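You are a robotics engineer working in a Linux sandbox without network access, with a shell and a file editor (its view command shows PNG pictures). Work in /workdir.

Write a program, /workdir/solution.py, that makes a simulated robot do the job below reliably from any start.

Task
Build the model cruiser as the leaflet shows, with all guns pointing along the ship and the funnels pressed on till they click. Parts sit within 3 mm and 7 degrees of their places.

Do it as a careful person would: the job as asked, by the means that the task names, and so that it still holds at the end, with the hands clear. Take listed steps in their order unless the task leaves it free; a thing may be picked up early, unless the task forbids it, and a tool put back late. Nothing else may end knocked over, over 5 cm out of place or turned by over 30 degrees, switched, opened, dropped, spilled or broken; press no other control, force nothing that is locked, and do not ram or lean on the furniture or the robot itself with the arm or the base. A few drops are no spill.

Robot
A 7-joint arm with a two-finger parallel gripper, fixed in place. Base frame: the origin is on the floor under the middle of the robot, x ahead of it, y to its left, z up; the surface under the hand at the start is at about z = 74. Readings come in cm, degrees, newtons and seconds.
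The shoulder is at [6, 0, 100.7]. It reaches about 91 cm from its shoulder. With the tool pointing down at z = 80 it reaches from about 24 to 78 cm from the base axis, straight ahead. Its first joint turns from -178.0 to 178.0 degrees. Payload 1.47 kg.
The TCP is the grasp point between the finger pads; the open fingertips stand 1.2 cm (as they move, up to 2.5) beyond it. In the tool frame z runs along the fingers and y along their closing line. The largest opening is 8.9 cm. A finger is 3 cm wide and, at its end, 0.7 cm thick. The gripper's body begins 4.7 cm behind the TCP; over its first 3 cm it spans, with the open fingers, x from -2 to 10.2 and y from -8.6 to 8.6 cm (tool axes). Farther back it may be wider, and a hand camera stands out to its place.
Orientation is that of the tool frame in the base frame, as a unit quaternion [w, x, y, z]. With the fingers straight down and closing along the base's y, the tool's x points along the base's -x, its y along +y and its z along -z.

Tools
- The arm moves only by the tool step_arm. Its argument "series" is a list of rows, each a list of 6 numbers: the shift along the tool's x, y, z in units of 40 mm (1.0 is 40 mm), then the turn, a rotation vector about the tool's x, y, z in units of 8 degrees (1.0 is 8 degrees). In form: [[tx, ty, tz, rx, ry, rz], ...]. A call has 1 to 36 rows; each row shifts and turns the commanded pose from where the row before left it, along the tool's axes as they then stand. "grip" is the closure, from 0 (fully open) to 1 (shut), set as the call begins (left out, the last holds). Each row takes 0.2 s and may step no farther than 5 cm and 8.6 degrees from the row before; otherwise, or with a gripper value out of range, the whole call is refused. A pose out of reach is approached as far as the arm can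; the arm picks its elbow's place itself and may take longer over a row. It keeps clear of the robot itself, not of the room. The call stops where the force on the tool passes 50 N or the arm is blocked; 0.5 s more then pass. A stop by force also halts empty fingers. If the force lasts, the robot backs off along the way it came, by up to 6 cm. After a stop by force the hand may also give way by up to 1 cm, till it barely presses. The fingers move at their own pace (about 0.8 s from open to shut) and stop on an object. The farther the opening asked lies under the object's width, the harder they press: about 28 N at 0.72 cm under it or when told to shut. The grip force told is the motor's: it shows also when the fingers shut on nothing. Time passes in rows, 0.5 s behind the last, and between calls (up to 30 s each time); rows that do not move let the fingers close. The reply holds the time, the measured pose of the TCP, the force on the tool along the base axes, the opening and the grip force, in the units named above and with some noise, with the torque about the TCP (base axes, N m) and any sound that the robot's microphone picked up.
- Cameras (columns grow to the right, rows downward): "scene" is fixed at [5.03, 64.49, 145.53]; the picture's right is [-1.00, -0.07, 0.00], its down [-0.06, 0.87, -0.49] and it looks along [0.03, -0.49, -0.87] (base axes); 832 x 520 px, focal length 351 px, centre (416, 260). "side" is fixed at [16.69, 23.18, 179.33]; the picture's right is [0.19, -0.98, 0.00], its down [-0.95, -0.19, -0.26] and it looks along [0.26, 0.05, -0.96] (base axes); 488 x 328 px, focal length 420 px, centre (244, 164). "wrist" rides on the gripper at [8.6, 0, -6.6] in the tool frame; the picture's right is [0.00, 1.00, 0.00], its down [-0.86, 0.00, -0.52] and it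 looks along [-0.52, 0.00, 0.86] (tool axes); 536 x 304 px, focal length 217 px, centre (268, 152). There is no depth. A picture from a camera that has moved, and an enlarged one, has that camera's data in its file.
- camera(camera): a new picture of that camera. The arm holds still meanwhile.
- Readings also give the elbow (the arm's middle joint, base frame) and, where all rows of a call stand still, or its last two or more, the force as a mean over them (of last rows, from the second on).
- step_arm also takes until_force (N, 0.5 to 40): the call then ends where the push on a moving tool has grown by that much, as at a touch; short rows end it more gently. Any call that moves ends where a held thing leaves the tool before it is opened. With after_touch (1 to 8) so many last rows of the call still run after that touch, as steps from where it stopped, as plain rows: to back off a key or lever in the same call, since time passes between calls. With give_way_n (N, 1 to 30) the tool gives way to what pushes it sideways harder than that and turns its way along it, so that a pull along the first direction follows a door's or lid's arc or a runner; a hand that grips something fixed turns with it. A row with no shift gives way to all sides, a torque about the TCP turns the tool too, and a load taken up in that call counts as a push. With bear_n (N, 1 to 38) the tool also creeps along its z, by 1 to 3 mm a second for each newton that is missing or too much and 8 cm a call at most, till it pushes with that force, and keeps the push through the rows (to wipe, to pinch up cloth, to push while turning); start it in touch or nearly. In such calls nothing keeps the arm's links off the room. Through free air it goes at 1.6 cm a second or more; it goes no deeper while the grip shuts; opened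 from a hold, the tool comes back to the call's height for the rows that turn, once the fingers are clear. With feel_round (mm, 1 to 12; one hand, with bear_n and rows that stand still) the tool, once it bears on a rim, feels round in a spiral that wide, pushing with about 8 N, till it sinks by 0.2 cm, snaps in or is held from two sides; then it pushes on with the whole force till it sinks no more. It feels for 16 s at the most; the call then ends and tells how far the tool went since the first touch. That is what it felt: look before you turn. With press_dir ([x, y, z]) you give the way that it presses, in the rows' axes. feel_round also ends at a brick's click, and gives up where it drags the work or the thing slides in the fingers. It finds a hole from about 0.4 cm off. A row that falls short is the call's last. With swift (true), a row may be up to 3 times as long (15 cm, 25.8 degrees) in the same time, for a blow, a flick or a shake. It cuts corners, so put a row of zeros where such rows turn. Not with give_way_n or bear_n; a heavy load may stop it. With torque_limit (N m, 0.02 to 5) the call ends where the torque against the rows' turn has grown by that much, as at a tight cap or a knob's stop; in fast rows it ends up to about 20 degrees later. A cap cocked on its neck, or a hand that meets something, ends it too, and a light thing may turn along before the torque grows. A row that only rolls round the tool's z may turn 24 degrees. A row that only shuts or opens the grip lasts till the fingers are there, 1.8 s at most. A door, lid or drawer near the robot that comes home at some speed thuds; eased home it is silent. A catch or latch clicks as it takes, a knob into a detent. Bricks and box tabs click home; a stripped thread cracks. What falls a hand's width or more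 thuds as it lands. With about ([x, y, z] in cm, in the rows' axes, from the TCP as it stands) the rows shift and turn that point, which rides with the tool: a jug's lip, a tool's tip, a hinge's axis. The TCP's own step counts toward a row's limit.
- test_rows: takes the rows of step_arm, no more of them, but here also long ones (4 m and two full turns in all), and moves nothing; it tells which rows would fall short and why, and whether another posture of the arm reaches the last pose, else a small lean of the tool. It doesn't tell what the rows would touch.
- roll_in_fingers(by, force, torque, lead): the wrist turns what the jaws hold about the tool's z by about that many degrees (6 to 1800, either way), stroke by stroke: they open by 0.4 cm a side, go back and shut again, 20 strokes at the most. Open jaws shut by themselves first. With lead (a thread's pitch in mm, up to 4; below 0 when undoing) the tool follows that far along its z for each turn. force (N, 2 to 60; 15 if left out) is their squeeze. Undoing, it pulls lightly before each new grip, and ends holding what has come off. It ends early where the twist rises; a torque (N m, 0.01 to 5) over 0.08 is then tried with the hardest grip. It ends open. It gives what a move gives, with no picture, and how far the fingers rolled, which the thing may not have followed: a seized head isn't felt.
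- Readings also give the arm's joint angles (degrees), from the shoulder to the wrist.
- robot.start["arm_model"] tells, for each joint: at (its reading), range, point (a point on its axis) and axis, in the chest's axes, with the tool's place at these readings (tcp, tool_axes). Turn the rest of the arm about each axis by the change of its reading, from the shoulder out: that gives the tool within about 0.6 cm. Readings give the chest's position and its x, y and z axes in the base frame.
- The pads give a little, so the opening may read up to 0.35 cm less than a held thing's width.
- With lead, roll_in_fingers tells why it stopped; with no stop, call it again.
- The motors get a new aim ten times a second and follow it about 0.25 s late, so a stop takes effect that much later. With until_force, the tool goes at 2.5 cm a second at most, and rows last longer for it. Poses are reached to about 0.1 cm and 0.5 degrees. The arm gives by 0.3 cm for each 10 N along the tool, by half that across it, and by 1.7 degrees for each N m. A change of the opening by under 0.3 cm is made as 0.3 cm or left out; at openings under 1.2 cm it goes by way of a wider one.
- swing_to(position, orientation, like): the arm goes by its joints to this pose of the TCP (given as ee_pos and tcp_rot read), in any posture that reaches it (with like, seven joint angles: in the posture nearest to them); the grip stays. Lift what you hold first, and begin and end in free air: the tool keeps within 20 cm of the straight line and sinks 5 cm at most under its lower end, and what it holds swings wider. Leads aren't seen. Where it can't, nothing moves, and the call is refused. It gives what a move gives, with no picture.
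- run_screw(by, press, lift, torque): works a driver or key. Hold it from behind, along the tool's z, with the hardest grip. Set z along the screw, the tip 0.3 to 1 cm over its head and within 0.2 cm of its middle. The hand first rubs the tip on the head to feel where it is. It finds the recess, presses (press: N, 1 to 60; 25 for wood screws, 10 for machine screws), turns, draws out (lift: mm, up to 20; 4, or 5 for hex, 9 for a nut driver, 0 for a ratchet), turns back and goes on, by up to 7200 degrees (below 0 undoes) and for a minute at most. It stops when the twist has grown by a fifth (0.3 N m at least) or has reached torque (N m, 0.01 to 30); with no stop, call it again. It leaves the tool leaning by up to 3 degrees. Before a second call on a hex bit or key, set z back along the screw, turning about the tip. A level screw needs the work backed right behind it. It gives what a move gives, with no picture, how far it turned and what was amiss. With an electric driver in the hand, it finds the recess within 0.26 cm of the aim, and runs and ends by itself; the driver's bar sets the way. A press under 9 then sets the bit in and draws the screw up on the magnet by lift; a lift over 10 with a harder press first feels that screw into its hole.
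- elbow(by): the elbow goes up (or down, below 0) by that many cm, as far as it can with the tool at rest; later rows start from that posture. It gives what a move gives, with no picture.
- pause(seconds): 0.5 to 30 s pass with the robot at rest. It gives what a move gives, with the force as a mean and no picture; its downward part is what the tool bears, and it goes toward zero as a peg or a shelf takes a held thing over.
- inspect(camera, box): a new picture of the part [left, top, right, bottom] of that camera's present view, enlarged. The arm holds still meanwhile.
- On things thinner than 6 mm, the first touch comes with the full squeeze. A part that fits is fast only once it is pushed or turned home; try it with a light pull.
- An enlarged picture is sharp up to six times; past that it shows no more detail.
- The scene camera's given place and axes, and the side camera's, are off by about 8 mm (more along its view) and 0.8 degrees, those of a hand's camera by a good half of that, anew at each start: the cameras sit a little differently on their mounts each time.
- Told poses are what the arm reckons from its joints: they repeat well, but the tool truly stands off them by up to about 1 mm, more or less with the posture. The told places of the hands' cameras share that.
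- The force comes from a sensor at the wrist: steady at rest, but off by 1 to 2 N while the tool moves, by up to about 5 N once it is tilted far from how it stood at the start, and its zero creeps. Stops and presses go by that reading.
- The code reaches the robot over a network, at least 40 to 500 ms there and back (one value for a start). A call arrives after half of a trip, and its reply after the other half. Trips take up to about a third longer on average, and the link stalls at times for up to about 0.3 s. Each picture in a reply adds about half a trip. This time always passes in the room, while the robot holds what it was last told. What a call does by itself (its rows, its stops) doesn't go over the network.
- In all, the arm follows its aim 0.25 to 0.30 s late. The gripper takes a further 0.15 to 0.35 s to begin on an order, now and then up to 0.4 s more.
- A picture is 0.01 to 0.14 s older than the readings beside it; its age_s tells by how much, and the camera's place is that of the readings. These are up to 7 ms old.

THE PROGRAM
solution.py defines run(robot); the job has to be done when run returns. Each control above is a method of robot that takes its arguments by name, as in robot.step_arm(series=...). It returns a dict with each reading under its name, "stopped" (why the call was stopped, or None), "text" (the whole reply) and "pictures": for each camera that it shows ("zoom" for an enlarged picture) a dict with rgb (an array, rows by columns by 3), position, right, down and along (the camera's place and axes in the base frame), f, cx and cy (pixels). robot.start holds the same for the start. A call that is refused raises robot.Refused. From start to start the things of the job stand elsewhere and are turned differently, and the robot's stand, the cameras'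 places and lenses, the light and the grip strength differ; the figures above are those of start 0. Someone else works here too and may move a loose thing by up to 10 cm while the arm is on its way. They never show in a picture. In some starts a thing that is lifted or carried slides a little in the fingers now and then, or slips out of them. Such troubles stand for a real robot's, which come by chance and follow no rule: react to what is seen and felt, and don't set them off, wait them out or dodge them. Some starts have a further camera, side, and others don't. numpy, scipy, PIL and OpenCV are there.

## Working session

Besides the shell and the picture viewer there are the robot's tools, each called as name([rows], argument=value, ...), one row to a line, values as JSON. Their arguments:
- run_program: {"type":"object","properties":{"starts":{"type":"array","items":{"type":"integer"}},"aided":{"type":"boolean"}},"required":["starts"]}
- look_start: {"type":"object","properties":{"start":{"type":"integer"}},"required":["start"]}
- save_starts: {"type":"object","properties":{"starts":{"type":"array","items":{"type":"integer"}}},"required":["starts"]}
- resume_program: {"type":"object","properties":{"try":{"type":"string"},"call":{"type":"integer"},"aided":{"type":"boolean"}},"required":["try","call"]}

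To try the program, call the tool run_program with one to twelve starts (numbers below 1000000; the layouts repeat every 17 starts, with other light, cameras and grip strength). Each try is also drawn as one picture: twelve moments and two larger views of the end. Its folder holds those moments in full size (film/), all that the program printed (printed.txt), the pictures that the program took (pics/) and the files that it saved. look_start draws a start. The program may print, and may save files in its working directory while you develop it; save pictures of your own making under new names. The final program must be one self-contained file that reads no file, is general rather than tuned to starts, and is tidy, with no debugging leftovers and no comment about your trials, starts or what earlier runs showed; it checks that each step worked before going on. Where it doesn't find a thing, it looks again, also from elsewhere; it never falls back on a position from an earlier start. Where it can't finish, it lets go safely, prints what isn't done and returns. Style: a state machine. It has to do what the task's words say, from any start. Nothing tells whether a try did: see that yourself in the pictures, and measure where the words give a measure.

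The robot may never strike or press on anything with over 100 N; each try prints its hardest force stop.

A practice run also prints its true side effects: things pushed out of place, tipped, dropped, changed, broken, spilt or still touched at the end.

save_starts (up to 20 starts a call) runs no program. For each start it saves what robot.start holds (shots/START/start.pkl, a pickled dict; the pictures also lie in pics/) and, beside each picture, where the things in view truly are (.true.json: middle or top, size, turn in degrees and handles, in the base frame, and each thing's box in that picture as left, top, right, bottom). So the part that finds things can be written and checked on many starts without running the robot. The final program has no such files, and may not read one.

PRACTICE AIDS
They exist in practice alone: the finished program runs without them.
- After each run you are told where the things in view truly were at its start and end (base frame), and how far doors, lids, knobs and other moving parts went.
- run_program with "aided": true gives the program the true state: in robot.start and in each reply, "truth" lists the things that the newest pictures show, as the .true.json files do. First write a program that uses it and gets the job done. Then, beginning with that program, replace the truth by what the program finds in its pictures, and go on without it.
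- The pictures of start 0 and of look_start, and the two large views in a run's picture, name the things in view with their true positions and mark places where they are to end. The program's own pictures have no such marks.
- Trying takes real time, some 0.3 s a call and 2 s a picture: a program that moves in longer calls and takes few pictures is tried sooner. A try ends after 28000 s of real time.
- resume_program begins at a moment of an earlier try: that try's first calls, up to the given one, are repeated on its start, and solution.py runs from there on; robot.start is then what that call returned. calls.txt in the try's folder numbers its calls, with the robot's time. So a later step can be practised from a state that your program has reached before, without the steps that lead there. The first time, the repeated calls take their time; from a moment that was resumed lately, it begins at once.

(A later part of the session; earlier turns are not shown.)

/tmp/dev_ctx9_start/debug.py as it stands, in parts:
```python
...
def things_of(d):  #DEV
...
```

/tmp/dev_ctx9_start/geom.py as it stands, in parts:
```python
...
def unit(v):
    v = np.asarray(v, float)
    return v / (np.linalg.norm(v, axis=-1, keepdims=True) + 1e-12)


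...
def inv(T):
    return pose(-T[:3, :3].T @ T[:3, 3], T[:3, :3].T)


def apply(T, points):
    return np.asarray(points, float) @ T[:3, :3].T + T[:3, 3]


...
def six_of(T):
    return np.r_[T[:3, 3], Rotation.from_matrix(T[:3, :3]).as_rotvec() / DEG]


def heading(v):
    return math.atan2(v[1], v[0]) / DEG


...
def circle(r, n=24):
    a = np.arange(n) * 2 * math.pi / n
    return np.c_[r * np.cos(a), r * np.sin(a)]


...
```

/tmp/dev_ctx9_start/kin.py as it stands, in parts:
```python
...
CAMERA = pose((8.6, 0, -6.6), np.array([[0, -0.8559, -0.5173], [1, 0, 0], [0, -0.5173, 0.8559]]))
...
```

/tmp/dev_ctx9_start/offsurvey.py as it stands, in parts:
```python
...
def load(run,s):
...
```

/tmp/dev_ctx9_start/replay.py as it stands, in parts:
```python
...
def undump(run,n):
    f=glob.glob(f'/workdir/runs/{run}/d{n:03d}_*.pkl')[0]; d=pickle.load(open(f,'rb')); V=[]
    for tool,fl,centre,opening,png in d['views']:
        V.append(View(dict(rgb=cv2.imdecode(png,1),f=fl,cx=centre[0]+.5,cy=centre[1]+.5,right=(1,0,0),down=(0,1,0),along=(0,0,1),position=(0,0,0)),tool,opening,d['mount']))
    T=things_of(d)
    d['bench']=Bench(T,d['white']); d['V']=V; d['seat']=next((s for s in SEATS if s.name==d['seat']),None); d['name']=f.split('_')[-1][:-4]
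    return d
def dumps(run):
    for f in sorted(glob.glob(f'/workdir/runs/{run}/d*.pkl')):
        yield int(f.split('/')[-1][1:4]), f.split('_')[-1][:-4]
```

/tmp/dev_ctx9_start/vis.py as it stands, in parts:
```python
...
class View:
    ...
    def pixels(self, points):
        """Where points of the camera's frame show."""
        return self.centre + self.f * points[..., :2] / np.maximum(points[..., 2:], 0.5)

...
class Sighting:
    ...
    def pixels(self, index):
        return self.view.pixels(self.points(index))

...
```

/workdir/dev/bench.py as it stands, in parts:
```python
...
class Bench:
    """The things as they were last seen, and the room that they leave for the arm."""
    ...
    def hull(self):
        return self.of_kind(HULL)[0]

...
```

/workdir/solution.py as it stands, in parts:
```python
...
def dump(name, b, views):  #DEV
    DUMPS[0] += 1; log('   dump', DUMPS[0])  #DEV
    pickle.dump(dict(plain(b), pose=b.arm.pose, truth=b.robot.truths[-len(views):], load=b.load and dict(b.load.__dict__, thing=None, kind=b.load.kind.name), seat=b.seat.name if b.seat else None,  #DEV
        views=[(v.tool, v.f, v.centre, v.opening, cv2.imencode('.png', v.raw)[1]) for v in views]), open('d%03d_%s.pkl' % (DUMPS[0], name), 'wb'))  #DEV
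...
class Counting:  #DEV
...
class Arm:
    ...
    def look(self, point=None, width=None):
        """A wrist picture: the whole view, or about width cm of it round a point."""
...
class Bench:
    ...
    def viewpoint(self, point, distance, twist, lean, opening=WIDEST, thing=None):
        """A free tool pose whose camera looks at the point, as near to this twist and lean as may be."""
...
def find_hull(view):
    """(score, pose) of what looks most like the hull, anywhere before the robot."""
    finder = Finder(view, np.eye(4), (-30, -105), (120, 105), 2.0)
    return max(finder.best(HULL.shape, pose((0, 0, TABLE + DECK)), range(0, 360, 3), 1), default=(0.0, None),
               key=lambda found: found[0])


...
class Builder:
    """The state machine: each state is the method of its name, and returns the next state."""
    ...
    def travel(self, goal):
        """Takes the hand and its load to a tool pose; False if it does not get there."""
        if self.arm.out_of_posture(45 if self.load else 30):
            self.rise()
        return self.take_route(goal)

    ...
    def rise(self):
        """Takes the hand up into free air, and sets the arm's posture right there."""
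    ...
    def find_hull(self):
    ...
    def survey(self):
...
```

```bash
cd /workdir; cat dev/replay.py dev/dv.py /tmp/td.py; cat /tmp/mv.py; ls runs/033_start85 | head -80 | tr '\n' ' '; dev/tl 033_start85 | head -60
```

```text
exec(open('/workdir/dev/offsurvey.py').read())
_load('arm','plan','job')
src=open('/workdir/dev/debug.py').read(); exec(src[src.index('def sound'):])
def keep(*a): pass
def dump(*a): pass
BYNAME={k.name:k for k in KINDS+(HULL,)}
def undump(run,n):
    f=glob.glob(f'/workdir/runs/{run}/d{n:03d}_*.pkl')[0]; d=pickle.load(open(f,'rb')); V=[]
    for tool,fl,centre,opening,png in d['views']:
        V.append(View(dict(rgb=cv2.imdecode(png,1),f=fl,cx=centre[0]+.5,cy=centre[1]+.5,right=(1,0,0),down=(0,1,0),along=(0,0,1),position=(0,0,0)),tool,opening,d['mount']))
    T=things_of(d)
    d['bench']=Bench(T,d['white']); d['V']=V; d['seat']=next((s for s in SEATS if s.name==d['seat']),None); d['name']=f.split('_')[-1][:-4]
    return d
def dumps(run):
    for f in sorted(glob.glob(f'/workdir/runs/{run}/d*.pkl')):
        yield int(f.split('/')[-1][1:4]), f.split('_')[-1][:-4]
import sys
exec(open('/workdir/dev/replay.py').read())
run=sys.argv[1]; ims=[]
for n in sys.argv[2:]:
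    d=undump(run,int(n))
    for v in d['V'][:2]:
        im=v.raw[:,:,::-1].copy(); cv2.putText(im,n,(4,16),0,.55,(0,0,255),2); ims.append(im)
while len(ims)%2: ims.append(np.zeros_like(ims[0]))
cv2.imwrite('/workdir/v/m.png',np.vstack([np.hstack(ims[i:i+2]) for i in range(0,len(ims),2)]))
exec(open('/workdir/dev/replay.py').read())
import sys
def log(*a): pass
seen=set()
for run in sorted(glob.glob('/workdir/runs/0[23]*_start*'))[::-1]:
    n=int(run.split('start')[1])%17
    if n in seen or run.split('/')[-1][:3] in ('028','031'): continue
    for f in sorted(glob.glob(run+'/c0*.pkl')):
        d=pickle.load(open(f,'rb'))
        try:
            B=Builder.__new__(Builder); B.bench=Bench(things_of(d),d['white']); B.spots=d['spots']; B.tries=collections.Counter(); B.clicked=d['clicked']; B.given_up=set()
        except Exception as e: break
        B.seat=seat=next((s for s in SEATS if not B.is_done(s)),None)
        if seat and seat.name==sys.argv[1]:
            t0=time.time(); plan,final=B.plan_for(seat); seen.add(n)
            print(n,run.split('/')[-1],plan and show(plan),final,'%.1fs'%(time.time()-t0),flush=True); break
exec(open('/workdir/dev/replay.py').read())
def log(*a): pass
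for run in sorted(glob.glob('/workdir/runs/02[5-9]_*')+glob.glob('/workdir/runs/03[0-9]_*')):
    if run.split('/')[-1][:3] in ('026','028','029','031'): continue
    L=[l[7:] for l in open(run+'/log.txt')]
    cs=sorted(glob.glob(run+'/c0*.pkl')); prev=None
    for f in cs:
        d=pickle.load(open(f,'rb')); T=things_of(d); n=int(f[-8:-4])
        if prev:
            P,m=prev
            i=[k for k,l in enumerate(L) if l.startswith('STATE CHOOSE') and l.split()[-1] in(str(m),str(n))]
            seg=L[i[0]:i[-1]] if i else []
            if not any(l.startswith('GRIP') for l in seg):
                for t in T:
                    if t.kind.name=='obstacle' or t.seat or t.kind is HULL: continue
                    old=[p for p in P if p.kind is t.kind and not p.seat]
                    gone=[p for p in old if min(np.linalg.norm(p.middle-u.middle) for u in T if u.kind is t.kind)>1]
                    if gone and min(np.linalg.norm(p.middle-t.middle) for p in old)>1:
                        p=min(gone,key=lambda p:np.linalg.norm(p.middle-t.middle)); b=Bench(T); H=inv(b.hull.place)
                        g=min((round(gap_between(t.shape,t.place,o.shape,o.place,8),1),o.kind.name) for o in T if o is not t and {o.kind,t.kind}!={MAST,HOLDER})
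                        print(run.split('/')[-1],'c',n,t.kind.name,apply(H,p.middle)[:2].round(1),'->',apply(H,t.middle)[:2].round(1),'by %.1f'%np.linalg.norm(p.middle-t.middle),'turn %.0f'%wrap(heading(t.place[:,0])-heading(p.place[:,0])),'gap',g)
        prev=T,n
c0040.pkl c0050.pkl c0073.pkl c0096.pkl c0120.pkl c0143.pkl c0164.pkl c0184.pkl c0204.pkl c0228.pkl c0252.pkl c0278.pkl c0301.pkl c0325.pkl c0349.pkl c0374.pkl c0398.pkl c0425.pkl c0449.pkl c0477.pkl c0501.pkl c0529.pkl c0557.pkl c0566.pkl calls.txt d001_search.pkl d002_align.pkl d003_align.pkl d004_check.pkl d005_align.pkl d006_align.pkl d007_check.pkl d008_align.pkl d009_align.pkl d010_check.pkl d011_align.pkl d012_search.pkl d013_study.pkl d014_search.pkl d015_study.pkl d016_search.pkl d017_study.pkl d018_align.pkl d019_align.pkl d020_check.pkl d021_align.pkl d022_align.pkl d023_check.pkl d024_align.pkl d025_align.pkl d026_check.pkl d027_align.pkl d028_align.pkl d029_check.pkl d030_align.pkl d031_align.pkl d032_check.pkl d033_align.pkl d034_align.pkl d035_check.pkl d036_align.pkl d037_align.pkl d038_check.pkl d039_align.pkl d040_align.pkl d041_check.pkl d042_align.pkl d043_align.pkl d044_check.pkl d045_align.pkl d046_align.pkl d047_check.pkl d048_align.pkl d049_align.pkl d050_check.pkl d051_align.pkl d052_align.pkl d053_check.pkl d054_align.pkl d055_align.pkl PLAN small turret cost 0.2 [23.19 65.55 74.81] True seen 0.059 0.14
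search c47 d1
IN SEAT? fore small turret, port 0.0 0.0 [0. 0. 0. 0. 0. 0. 0.]
PLAN small turret cost 0.5 [50.61 5.71 74.8 ] True seen 0.769 0.805 check ok
PLAN small turret cost 1.0 [32.84 24.4 74.77] True seen 0.633 0.69 check ok
PLAN small turret cost 1.6 [73.48 36.17 74.82] True seen 0.729 0.798 check ok
PLAN lookout tub cost 1.1 [40.63 64.97 74.61] False seen 0.687 0.928
NO PLAN aft small turret, starboard 1
search c144 d12
IN SEAT? aft small turret, starboard 0.051 0.098 [ 0.01 0.01 0.02 0.08 0.14 -0.5 -0. 
NO PLAN aft small turret, starboard 1
search c165 d14
IN SEAT? aft small turret, starboard 0.058 0.111 [ 0. -0. 0.01 0.04 0.05 0.04 -0. 
NO PLAN aft small turret, starboard 1
search c185 d16
IN SEAT? aft small turret, starboard 0.081 0.155 [ 0.02 0.01 0.02 0.01 0.08 0.34 -0. 
GIVEN UP aft small turret, starboard
PLAN lifeboat cost 0.4 [57.63 6.89 74.75] True seen 0.859 0.895 check ok
PLAN lifeboat cost 0.6 [15.03 45.43 74.74] True seen 0.806 0.855 check ok
PLAN twin turret cost 0.1 [63.28 18.5 74.83] True seen 0.74 0.754 check ok
PLAN twin turret cost 4.8 [29.02 52.14 74.78] True seen 0.746 0.764 check ok
PLAN deckhouse cost 1.4 [37.38 35.01 75.34] True seen 0.724 0.811 check ok
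PLAN bridge cost 0.1 [19.61 61.08 75.03] True seen 0.811 0.924 check ok
PLAN wheelhouse cost 0.7 [24.27 35.07 74.79] True seen 0.799 0.897 check ok
PLAN funnel cost 5.9 [23.56 45.66 75.17] True seen 0.736 0.814 check ok
PLAN funnel cost 6.6 [19.14 51.7 75.23] True seen 0.727 0.75 check ok
PLAN funnel cost 6.6 [40.54 18.15 75.19] True seen 0.76 0.799 check ok
PLAN mast cost 0.1 [50.77 20.27 80.48] True seen 0.799 0.862 check ok
PLAN mast cost 0.1 [54.12 23.67 80.49] True seen 0.754 0.801 check ok
PLAN lookout tub cost 0.1 [66.32 12.13 74.59] True seen 0.794 0.914 check ok
PLAN lookout tub cost 0.7 [33.86 28.39 74.61] True seen 0.755 0.903 check ok check ok check ok check ok check ok check ok check ok check ok check ok check ok check ok check ok check ok check ok check ok check ok check ok check ok
31
```

```bash
cd /workdir; cat dev/kin.py; sed -n 1,60p dev/vis.py
```

```text
# ---------------------------------------------------------------- the arm's build

SHOULDER = np.array([6.0, 0.0, 100.7])
UPPER_ARM, FOREARM = math.hypot(5.25, 29.3), math.hypot(7.75, 34.25)
FOREARM_KINK = math.atan2(7.75, 34.25)
FULL_STRETCH = 64.2
WRIST_OFFSET, HAND_LENGTH = 7.6, 24.68
LINK_RADIUS = 6.0
WIDEST = 8.88
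PAD_HALF, PAD_LENGTH = 1.5, 3.9
CAMERA = pose((8.6, 0, -6.6), np.array([[0, -0.8559, -0.5173], [1, 0, 0], [0, -0.5173, 0.8559]]))


def fingertip(opening):
    """How far the fingertips stand beyond the TCP."""
    return math.sqrt(5.5 ** 2 - (opening / 2 - 0.89) ** 2) - 3.0


@functools.lru_cache(None)
def hand_shape(tenths, whole):
    inner, tip = tenths / 20, fingertip(tenths / 10)
    solids = [Solid([(rectangle(4.0, 5.7), -16), (rectangle(2.3, 5.3), -4.6)], seen=False),
              box((-5.6, -1.7, -7.95), (-2.5, 1.7, -11.8)), box((7.4, -1.8, -6.0), (10.9, 1.8, -10.2)),
              box((3.0, -1.5, -9), (10, 1.5, -13)), lathe([(4.3, -26), (4.3, -16)], n=8, seen=False)] if whole else []
    for side in (-1, 1):
        def slab(half, near, far):
            return rectangle(half, (far - near) / 2) + (0, side * (far + near) / 2)

        link = 0.75 * inner + 5.6
        solids += [prism(slab(PAD_HALF, inner, inner + 0.7), tip - PAD_LENGTH, tip, seen=False),
                   prism(slab(0.85, inner + 0.5, inner + 1.25), tip - 4.0, tip - 0.55, seen=False),
                   Solid([(slab(1.3, inner, link), -5.6), (slab(1.3, inner, link), -4.0),
                          (slab(1.5, inner, inner + 2.0), tip - 3.9)], seen=False)]
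    return Shape(solids)


def hand(opening, whole=True):
    """The gripper with its camera, or the fingers alone, in the tool's frame."""
    return hand_shape(int(round(10 * min(max(opening, 0), WIDEST))), whole)


class Posture:
    """The arm with its elbow up, for a stack of tool poses; strain is infinite where it cannot do it."""

    def __init__(self, poses):
        poses = np.asarray(poses).reshape(-1, 4, 4)
        along = poses[:, :3, 2]
        self.flange = poses[:, :3, 3] - HAND_LENGTH * along
        forearm = unit((self.flange - SHOULDER) * (1, 1, 0))
        for _ in range(8):
            offset = unit(forearm - (forearm * along).sum(1, keepdims=True) * along)
            self.wrist = self.flange - WRIST_OFFSET * offset
            reach = self.wrist - SHOULDER
            out = unit(reach * (1, 1, 0))
            self.stretch = np.linalg.norm(reach, axis=1)
            rise = np.arcsin(reach[:, 2] / self.stretch)
            upper, fore = (np.arccos(((a * a - b * b + self.stretch ** 2) / (2 * a * self.stretch)).clip(-1, 1))
                           for a, b in ((UPPER_ARM, FOREARM), (FOREARM, UPPER_ARM)))
            slope = rise - fore - FOREARM_KINK
            forearm = unit(forearm + out * np.cos(slope)[:, None] + UP * np.sin(slope)[:, None])
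        self.elbow = SHOULDER + UPPER_ARM * (out * np.cos(rise + upper)[:, None] + UP * np.sin(rise + upper)[:, None])
        hinge, pitch = np.cross(UP, out), unit(np.cross(forearm, along))
        shoulder = math.pi / 2 - rise - upper - math.atan2(5.25, 29.3)
        self.joints = np.stack([
            np.arctan2(out[:, 1], out[:, 0]), shoulder, 0 * rise, math.pi / 2 - slope - shoulder,
            np.arctan2((np.cross(hinge, pitch) * forearm).sum(1), (hinge * pitch).sum(1)),
            np.arccos((forearm * along).sum(1).clip(-1, 1)),
            np.arctan2(-(poses[:, :3, 0] * pitch).sum(1), -(poses[:, :3, 1] * pitch).sum(1))], 1) / DEG
        fold, roll, bend, twist = np.abs(self.joints[:, 3:]).T
        self.lean = np.arccos((-along[:, 2]).clip(-1, 1)) / DEG
        limits = [(self.stretch, 61.5, FULL_STRETCH), (fold, 155, 172), (roll, 55, 95), (-bend, -40, -18), (twist, 135, 166)]
        self.strain = sum(np.where(value > most, np.inf, 1.5 * ((value - easy) / (most - easy)).clip(0) ** 2)
                          for value, easy, most in limits)


def hand_pose(position, psi, lean=0.0):
    """The tool pointing down, its camera looking toward the heading psi, tipped camera-up by lean."""
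    return pose(position, turn(UP, psi) @ np.diag([-1.0, 1, -1]) @ turn((0, 1, 0), lean))


def polar(T):
    """A tool pose as bearing, radius, height, lean (two numbers) and twist, all about the shoulder."""
    out = T[:3, 3] - SHOULDER
    bearing = heading(out)
    R = turn(UP, -bearing) @ T[:3, :3]
    lean = unit(np.cross(-UP, R[:, 2])) * angle(-UP, R[:, 2])
    level = Rotation.from_rotvec(-lean * DEG).as_matrix() @ R
    return np.array([bearing, math.hypot(*out[:2]), T[2, 3], lean[0], lean[1], heading(level[:, 0])])


def from_polar(values):
    bearing, radius, height, lean_x, lean_y, twist = values
    about = turn(UP, bearing)
    lean = Rotation.from_rotvec(np.array([lean_x, lean_y, 0]) * DEG).as_matrix()
    return pose(SHOULDER * (1, 1, 0) + about @ (radius, 0, height), about @ lean @ turn(UP, twist) @ np.diag([1.0, -1, -1]))


# ---------------------------------------------------------------- seeing

class View:
    """A picture with its camera's pose as told and as corrected; for the hand's camera also the hand's state."""

    def __init__(self, picture, tool=None, opening=None, mount=np.eye(4)):
        u, _, v = np.linalg.svd(np.c_[picture['right'], picture['down'], picture['along']])
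        self.told = pose(picture['position'], u @ v) if tool is None else tool @ CAMERA
        self.tool, self.opening = tool, opening
        self.raw = np.asarray(picture['rgb'])  #DEV
        self.f = float(picture['f'])
        self.centre = np.array([picture['cx'], picture['cy']], float) - 0.5
        self.image = cv2.GaussianBlur(np.asarray(picture['rgb'], np.float32), (0, 0), 0.7)
        self.size = np.array(self.image.shape[1::-1])
        self.remount(mount)

    def remount(self, mount):
        self.camera = self.told @ mount
        self.fingers = [] if self.opening is None else [(hand(self.opening, False), inv(CAMERA @ mount))]

    def pixels(self, points):
        """Where points of the camera's frame show."""
        return self.centre + self.f * points[..., :2] / np.maximum(points[..., 2:], 0.5)

    def holds(self, pixels, margin=2.0):
        return ((pixels >= margin) & (pixels <= self.size - 1 - margin)).all(-1)

    def shows(self, points, margin=2.0):
        points = apply(inv(self.camera), points)
        return self.holds(self.pixels(points), margin) & (points[..., 2] > 2)

    def colours(self, pixels):
        pixels = np.asarray(pixels, np.float32)
        grid = pixels.reshape(len(pixels), -1, 2)
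        found = cv2.remap(self.image, grid, None, cv2.INTER_LINEAR, borderMode=cv2.BORDER_REPLICATE)
        return found.reshape(pixels.shape[:-1] + (3,))

    def edges_across(self, pixels, normals, reach, keep=3):
        """The offsets and the strengths (0 to 1) of the clearest edges along each normal."""
        steps = np.arange(-reach - 2, reach + 3)
        sideways = normals[:, ::-1] * (1, -1)
        grid = (pixels[:, None, None] + steps[:, None, None] * normals[:, None, None]
                + np.array([-2.0, 0.0, 2.0])[:, None] * sideways[:, None, None])
        profile = self.colours(grid).mean(2)
        slope = np.linalg.norm(profile[:, 2:] - profile[:, :-2], axis=2)
        left, middle, right = slope[:, :-2], slope[:, 1:-1], slope[:, 2:]
        contrast = middle / (5.0 + 0.07 * profile[:, 2:-2].mean(2))
        contrast[(middle < left) | (middle <= right)] = 0
        places = steps[2:-2] + (0.5 * (left - right) / np.minimum(left - 2 * middle + right, -1e-6)).clip(-1, 1)
        best = np.argsort(-contrast, axis=1)[:, :keep]
        contrast = np.take_along_axis(contrast, best, 1)
        return np.take_along_axis(places, best, 1), contrast ** 3 / (1 + contrast ** 3)

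    def sighting(self, shape, place, others=()):
        back = inv(self.camera)
        return Sighting(self, shape, back @ place, self.fingers + [(t.shape, back @ t.place) for t in others])

    def unhidden(self, things):
        """A mask of the pixels that neither the hand nor these things take up."""
        mask = np.ones(self.image.shape[:2], np.uint8)
```

```bash
cd /workdir; cat > /tmp/bow.py <<'E'
exec(open('/workdir/dev/replay.py').read())
ims=[]
for n in (13,15,17):
    d=undump('033_start85',n); H=d['bench'].hull.place
    for v in d['V']:
        im=(255*(v.raw[:,:,::-1]/255.)**.6).astype('u1').copy()
        def P(p): return tuple((v.pixels(apply(inv(v.camera)@H,np.array(p,float)))).round().astype(int))
        for z in range(0,-8,-1):
            cv2.circle(im,P((-25.1,0,z)),1,(0,255,255),-1)
        for x in (-24,-23,-22):
            for z in (-4,-5,-6): cv2.circle(im,P((x,0,z)),1,(255,0,255),-1)
        for y in (-5.2,5.2):
            for z in (-7,-6): cv2.circle(im,P((-20.5,y,z)),2,(255,255,0),-1)
        cv2.putText(im,'%d cam %s'%(n,apply(inv(H),v.camera[:3,3]).round()),(4,16),0,.5,(0,0,255),1)
        ims.append(im)
print(len(ims))
while len(ims)%3: ims.append(np.zeros_like(ims[0]))
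cv2.imwrite('/workdir/v/m.png',np.vstack([np.hstack(ims[i:i+3]) for i in range(0,len(ims),3)]))
d=pickle.load(open('/workdir/runs/033_start85/c0204.pkl','rb')); b=Bench(things_of(d),d['white'])
for t in b.things:
    T=inv(b.hull.place)@t.place
    print(t.kind.name,T[:3,3].round(2),round(heading(T[:,0])), t.seat and t.seat.name)
print(six_of(b.hull.place))
E
python3 /tmp/bow.py
```

```text
9
hull [0. 0. 0.] 0 None
obstacle [-4.99 12.64 -7.03] -3 None
obstacle [38.53  9.26 -7.03] 0 None
deckhouse [  1.4  -15.19  -7.09] 14 None
mast holder [ 21.31 -13.65  -7.04] 1 None
mast [ 21.29 -16.05  -6.65] 1 None
mast [ 21.23 -11.2   -6.65] 1 None
twin turret [-18.29  -8.91  -7.16] 174 None
funnel [ 18.18 -24.    -5.84] 16 None
funnel [-21.61 -18.52  -5.8 ] -50 None
twin turret [29.72 -8.55 -7.12] -175 None
bridge [-29.62  -9.64  -7.05] -90 None
lifeboat [-21.72 -23.74  -7.05] 176 None
funnel [-13.19 -17.3   -5.86] 6 None
wheelhouse [ -7.86 -24.47  -7.09] -180 None
lifeboat [ 35.64 -20.59  -7.03] -100 None
lookout tub [ 38.03 -10.72  -7.06] 0 None
small turret [-8.  -3.3  0. ] 0 fore small turret, port
small turret [-8.   3.3 -0. ] 0 fore small turret, starboard
small turret [ 8.  -3.3  0. ] 180 aft small turret, port
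lookout tub [  3.63 -22.35  -7.03] -135 None
small turret [-25.84  -0.52  -6.96] -99 None
[ 47.188  46.697  81.033  -0.     -0.    -45.294]
```

View /workdir/v/m.png

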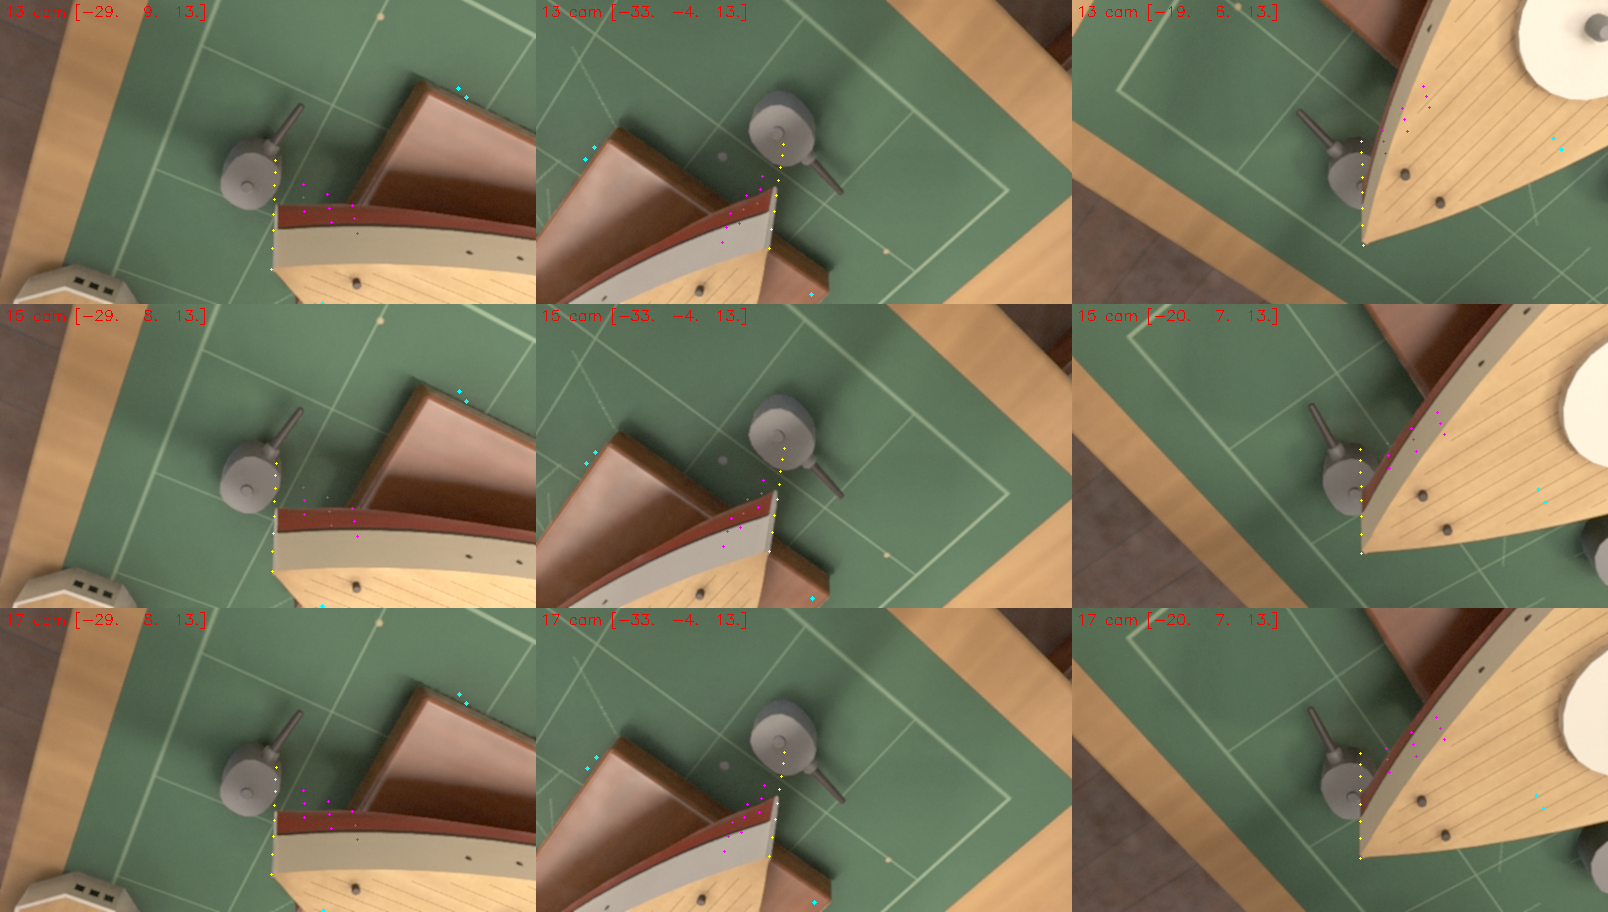

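```bash
cd /workdir; cat > /tmp/bow2.py <<'E'
exec(open('/workdir/dev/replay.py').read())
d=undump('033_start85',13); H=d['bench'].hull.place
def ray(v,px):
    C=inv(H)@v.camera; r=C[:3,:3]@np.r_[(np.array(px)-v.centre)/v.f,1]; return C[:3,3],r
def on(v,px,axis,val):
    o,r=ray(v,px); return (o+r*(val-o[axis])/r[axis]).round(2)
a,b=d['V'][:2]
print(on(a,(421,76),2,-7),on(b,(81,127),2,-7))
for z in (-6.4,-6.2,-6): print(z,on(a,(428,92),2,z),on(b,(82,143),2,z))
print('stem foot',on(a,(277,206),1,0),on(b,(238,187),1,0))
for u,w in ((300,204),(330,204),(360,205),(400,207),(450,213),(520,224)): print(on(a,(u,w),1,0))
# views that show the stern from beyond it
import itertools
best=[]
for run in sorted(glob.glob('/workdir/runs/03[0-3]_start*')):
    r=run.split('/')[-1]
    for n,name in dumps(r):
        if name not in('search','study','check','inspect'): continue
        dd=pickle.load(open(glob.glob(f'{run}/d{n:03d}_*.pkl')[0],'rb'))
        Hh=[t[1] for t in dd['things'] if t[0]=='hull'][0]
        for k,(tool,fl,centre,op,png) in enumerate(dd['views']):
            C=inv(Hh)@tool@CAMERA; p=apply(inv(C),np.array([24.,0,-4])); px=centre+fl*p[:2]/p[2]
            if p[2]>0 and 40<px[0]<500 and 30<px[1]<270:
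                e=unit(C[:3,3]-(24,0,-4)); best.append((e[2],fl/p[2],r,n,k,C[:3,3].round()))
best.sort(key=lambda b:b[0]-b[1]/100)
for b in best[:25]: print(b)
E
python3 /tmp/bow2.py
```

```text
[-21.9    5.01  -7.  ] [-21.73  -4.96  -7.  ]
-6.4 [-21.6    4.74  -6.4 ] [-21.55  -4.61  -6.4 ]
-6.2 [-21.67   4.78  -6.2 ] [-21.66  -4.61  -6.2 ]
-6 [-21.74   4.82  -6.  ] [-21.77  -4.61  -6.  ]
stem foot [-24.98   0.    -3.6 ] [-24.91   0.    -3.82]
[-24.14   0.    -4.39]
[-22.94   0.    -5.32]
[-21.61   0.    -6.28]
[-19.63   0.    -7.66]
[-16.8   0.   -9.3]
[-12.09   0.   -11.77]
(np.float64(0.4890469482807522), np.float64(6.795628040124994), '031_start62', 103, 1, array([-21.,  -9.,  22.]))
(np.float64(0.5085612919512614), np.float64(8.676822317648535), '033_start76', 12, 1, array([-3.,  3., 12.]))
(np.float64(0.5069131139990801), np.float64(8.368867770755687), '030_start59', 14, 1, array([-3.,  3., 12.]))
(np.float64(0.5040792904079032), np.float64(6.516179670715333), '033_start89', 28, 0, array([-9., -0., 15.]))
(np.float64(0.5066670921010301), np.float64(6.485293961426192), '033_start79', 28, 0, array([-9., -0., 15.]))
(np.float64(0.5074297660563754), np.float64(6.449451433862261), '033_start85', 32, 0, array([-9.,  0., 15.]))
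(np.float64(0.5100726169899459), np.float64(6.495758989611707), '033_start78', 28, 0, array([-9., -0., 15.]))
(np.float64(0.5196844477797402), np.float64(5.98327889607316), '030_start64', 64, 1, array([-19.,  -6.,  23.]))
(np.float64(0.54694946788461), np.float64(7.574245453373982), '031_start65', 81, 1, array([-10.,  -6.,  18.]))
(np.float64(0.7778042546081152), np.float64(30.340022966809794), '033_start80', 56, 0, array([ 3., -3., 22.]))
(np.float64(0.784882602418648), np.float64(30.466337913448648), '033_start78', 55, 0, array([ 4., -5., 22.]))
(np.float64(0.5745733449086163), np.float64(8.906693568491946), '031_start65', 15, 1, array([-1., -3., 14.]))
(np.float64(0.5655018530582246), np.float64(7.674424805871402), '032_start74', 33, 0, array([-15., -11.,  24.]))
(np.float64(0.5660976380880334), np.float64(7.676222242377427), '032_start74', 47, 0, array([-15., -11.,  24.]))
(np.float64(0.5667184727418149), np.float64(7.682887124764634), '032_start74', 67, 0, array([-15., -11.,  24.]))
(np.float64(0.5760455766273356), np.float64(8.587925197327126), '032_start70', 60, 0, array([-13.,  -7.,  23.]))
(np.float64(0.5669522920604503), np.float64(7.6758521742521735), '032_start74', 41, 0, array([-15., -11.,  24.]))
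(np.float64(0.5671135113388539), np.float64(7.681773166819296), '032_start74', 46, 0, array([-15., -11.,  24.]))
(np.float64(0.5802146673721047), np.float64(8.979071674959645), '033_start91', 63, 0, array([-12.,  -9.,  23.]))
(np.float64(0.5674728811902119), np.float64(7.702253068534515), '032_start74', 38, 0, array([-15., -11.,  24.]))
(np.float64(0.5674070323496871), np.float64(7.6884139947991015), '032_start74', 52, 0, array([-15., -11.,  24.]))
(np.float64(0.5678688373073801), np.float64(7.69394299151759), '032_start74', 55, 0, array([-15., -11.,  24.]))
(np.float64(0.570922203599539), np.float64(7.946752866738029), '031_start65', 26, 0, array([-15.,  -7.,  24.]))
(np.float64(0.5690144603235804), np.float64(7.708300364942274), '032_start74', 28, 0, array([-15., -11.,  24.]))
(np.float64(0.5694882454802311), np.float64(7.714337885224862), '032_start74', 62, 0, array([-15., -10.,  24.]))
```

```bash
cd /workdir; cp -r dev /tmp/dev_ctx10_start; cp solution.py /tmp/solution_033.py; cat dev/b dev/build.sh; dev/b; cat >> solution.py <<'E'


def run(robot):
    robot = Counting(robot)
    b = Builder(robot)
    b.find_hull(); b.survey()
    H = b.bench.hull.place
    for x in (-23, 23):
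        p = apply(H, (x, 0, -4))
        for tw in (-150, -90, -45, 0, 45, 90, 150):
            T = b.bench.viewpoint(p, 24, tw, -30, b.arm.opening)
            if b.travel(T):
                dump('ends', b, [b.arm.look(p, 22)])
    b.rise()
E
```

```text
#!/bin/bash
/workdir/dev/build.sh $1 bench.py survey.py plan.py job.py
#!/bin/bash
# usage: build.sh [final] modules...
cd /workdir/dev
if [ "$1" = final ]; then shift; cat head.py geom.py models.py kin.py vis.py arm.py "$@" | grep -v '#DEV' > ../solution.py
else cat head.py debug.py geom.py models.py kin.py vis.py arm.py $@ > ../solution.py; fi
python3 -m py_compile ../solution.py && wc -l ../solution.py
2327 ../solution.py
```

run_program(starts=[0])

```text
start 0: the program ran to its end; ended at 173 s after 86 calls; force stops 0; side effects: none; picture: runs/034_start0/film.png
truly, at the start (base frame, cm): cruiser hull middle [47.2, 46.6, 78.3], turned -45.0 degrees; small turret middle [23.2, 65.5, 74.7], turned -143.0 degrees; small turret middle [32.9, 24.4, 74.7], turned -87.0 degrees; small turret middle [73.5, 36.1, 74.7], turned -130.0 degrees; small turret middle [50.6, 5.7, 74.7], turned -49.0 degrees; twin turret middle [29.1, 52.1, 74.8], turned 128.0 degrees; lifeboat middle [15.1, 45.4, 74.7], turned 131.0 degrees; twin turret middle [63.3, 18.4, 74.8], turned 140.0 degrees; lifeboat middle [57.6, 6.8, 74.7], turned 34.0 degrees; deckhouse middle [37.4, 35.0, 75.4], turned -31.0 degrees; bridge middle [19.7, 61.0, 75.0], turned -136.0 degrees; wheelhouse middle [24.3, 35.0, 74.9], turned 135.0 degrees; mast middle [50.8, 20.2, 80.5], turned -44.0 degrees; lookout tub middle [66.3, 12.1, 74.6], turned 41.0 degrees; mast middle [54.2, 23.7, 80.5], turned -44.0 degrees; lookout tub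 middle [40.7, 64.9, 74.6], turned -130.0 degrees
truly, at the end (base frame, cm): cruiser hull middle [47.2, 46.6, 78.3], turned -45.0 degrees; small turret middle [23.2, 65.5, 74.7], turned -143.0 degrees; small turret middle [32.9, 24.4, 74.7], turned -87.0 degrees; small turret middle [73.5, 36.1, 74.7], turned -130.0 degrees; small turret middle [50.6, 5.7, 74.7], turned -49.0 degrees; twin turret middle [29.1, 52.1, 74.8], turned 128.0 degrees; lifeboat middle [15.1, 45.4, 74.7], turned 131.0 degrees; twin turret middle [63.3, 18.4, 74.8], turned 140.0 degrees; lifeboat middle [57.6, 6.8, 74.7], turned 34.0 degrees; deckhouse middle [37.4, 35.0, 75.4], turned -31.0 degrees; bridge middle [19.7, 61.0, 75.0], turned -136.0 degrees; wheelhouse middle [24.3, 35.0, 74.9], turned 135.0 degrees; mast middle [50.8, 20.2, 80.5], turned -44.0 degrees; lookout tub middle [66.3, 12.1, 74.6], turned 41.0 degrees; mast middle [54.2, 23.7, 80.5], turned -44.0 degrees; lookout tub middle [40.7, 64.9, 74.6], turned -130.0 degrees
```

```bash
cd /workdir; dev/b; cat > /tmp/bow3.py <<'E'
exec(open('/workdir/dev/replay.py').read())
ims=[]
for n,_ in dumps('034_start0'):
    d=undump('034_start0',n); H=d['bench'].hull.place
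    for v in d['V']:
        im=(255*(v.raw[:,:,::-1]/255.)**.6).astype('u1').copy()
        def P(p): return tuple((v.pixels(apply(inv(v.camera)@H,np.array(p,float)))).round().astype(int))
        for s in (-1,1):
          for z in range(0,-8,-1):
            cv2.circle(im,P((25.1*s,0,z)),1,(0,255,255),-1)
          for y in (-5,5):
            for z in (-7,-6): cv2.circle(im,P((21.8*s,y,z)),1,(255,255,0),-1)
        cv2.putText(im,'%d cam %s'%(n,apply(inv(H),v.camera[:3,3]).round()),(4,16),0,.5,(0,0,255),1)
        ims.append(im)
print(len(ims))
while len(ims)%3: ims.append(np.zeros_like(ims[0]))
cv2.imwrite('/workdir/v/m.png',np.vstack([np.hstack(ims[i:i+3]) for i in range(0,len(ims),3)]))
E
python3 /tmp/bow3.py
```

```text
2327 ../solution.py
14
```

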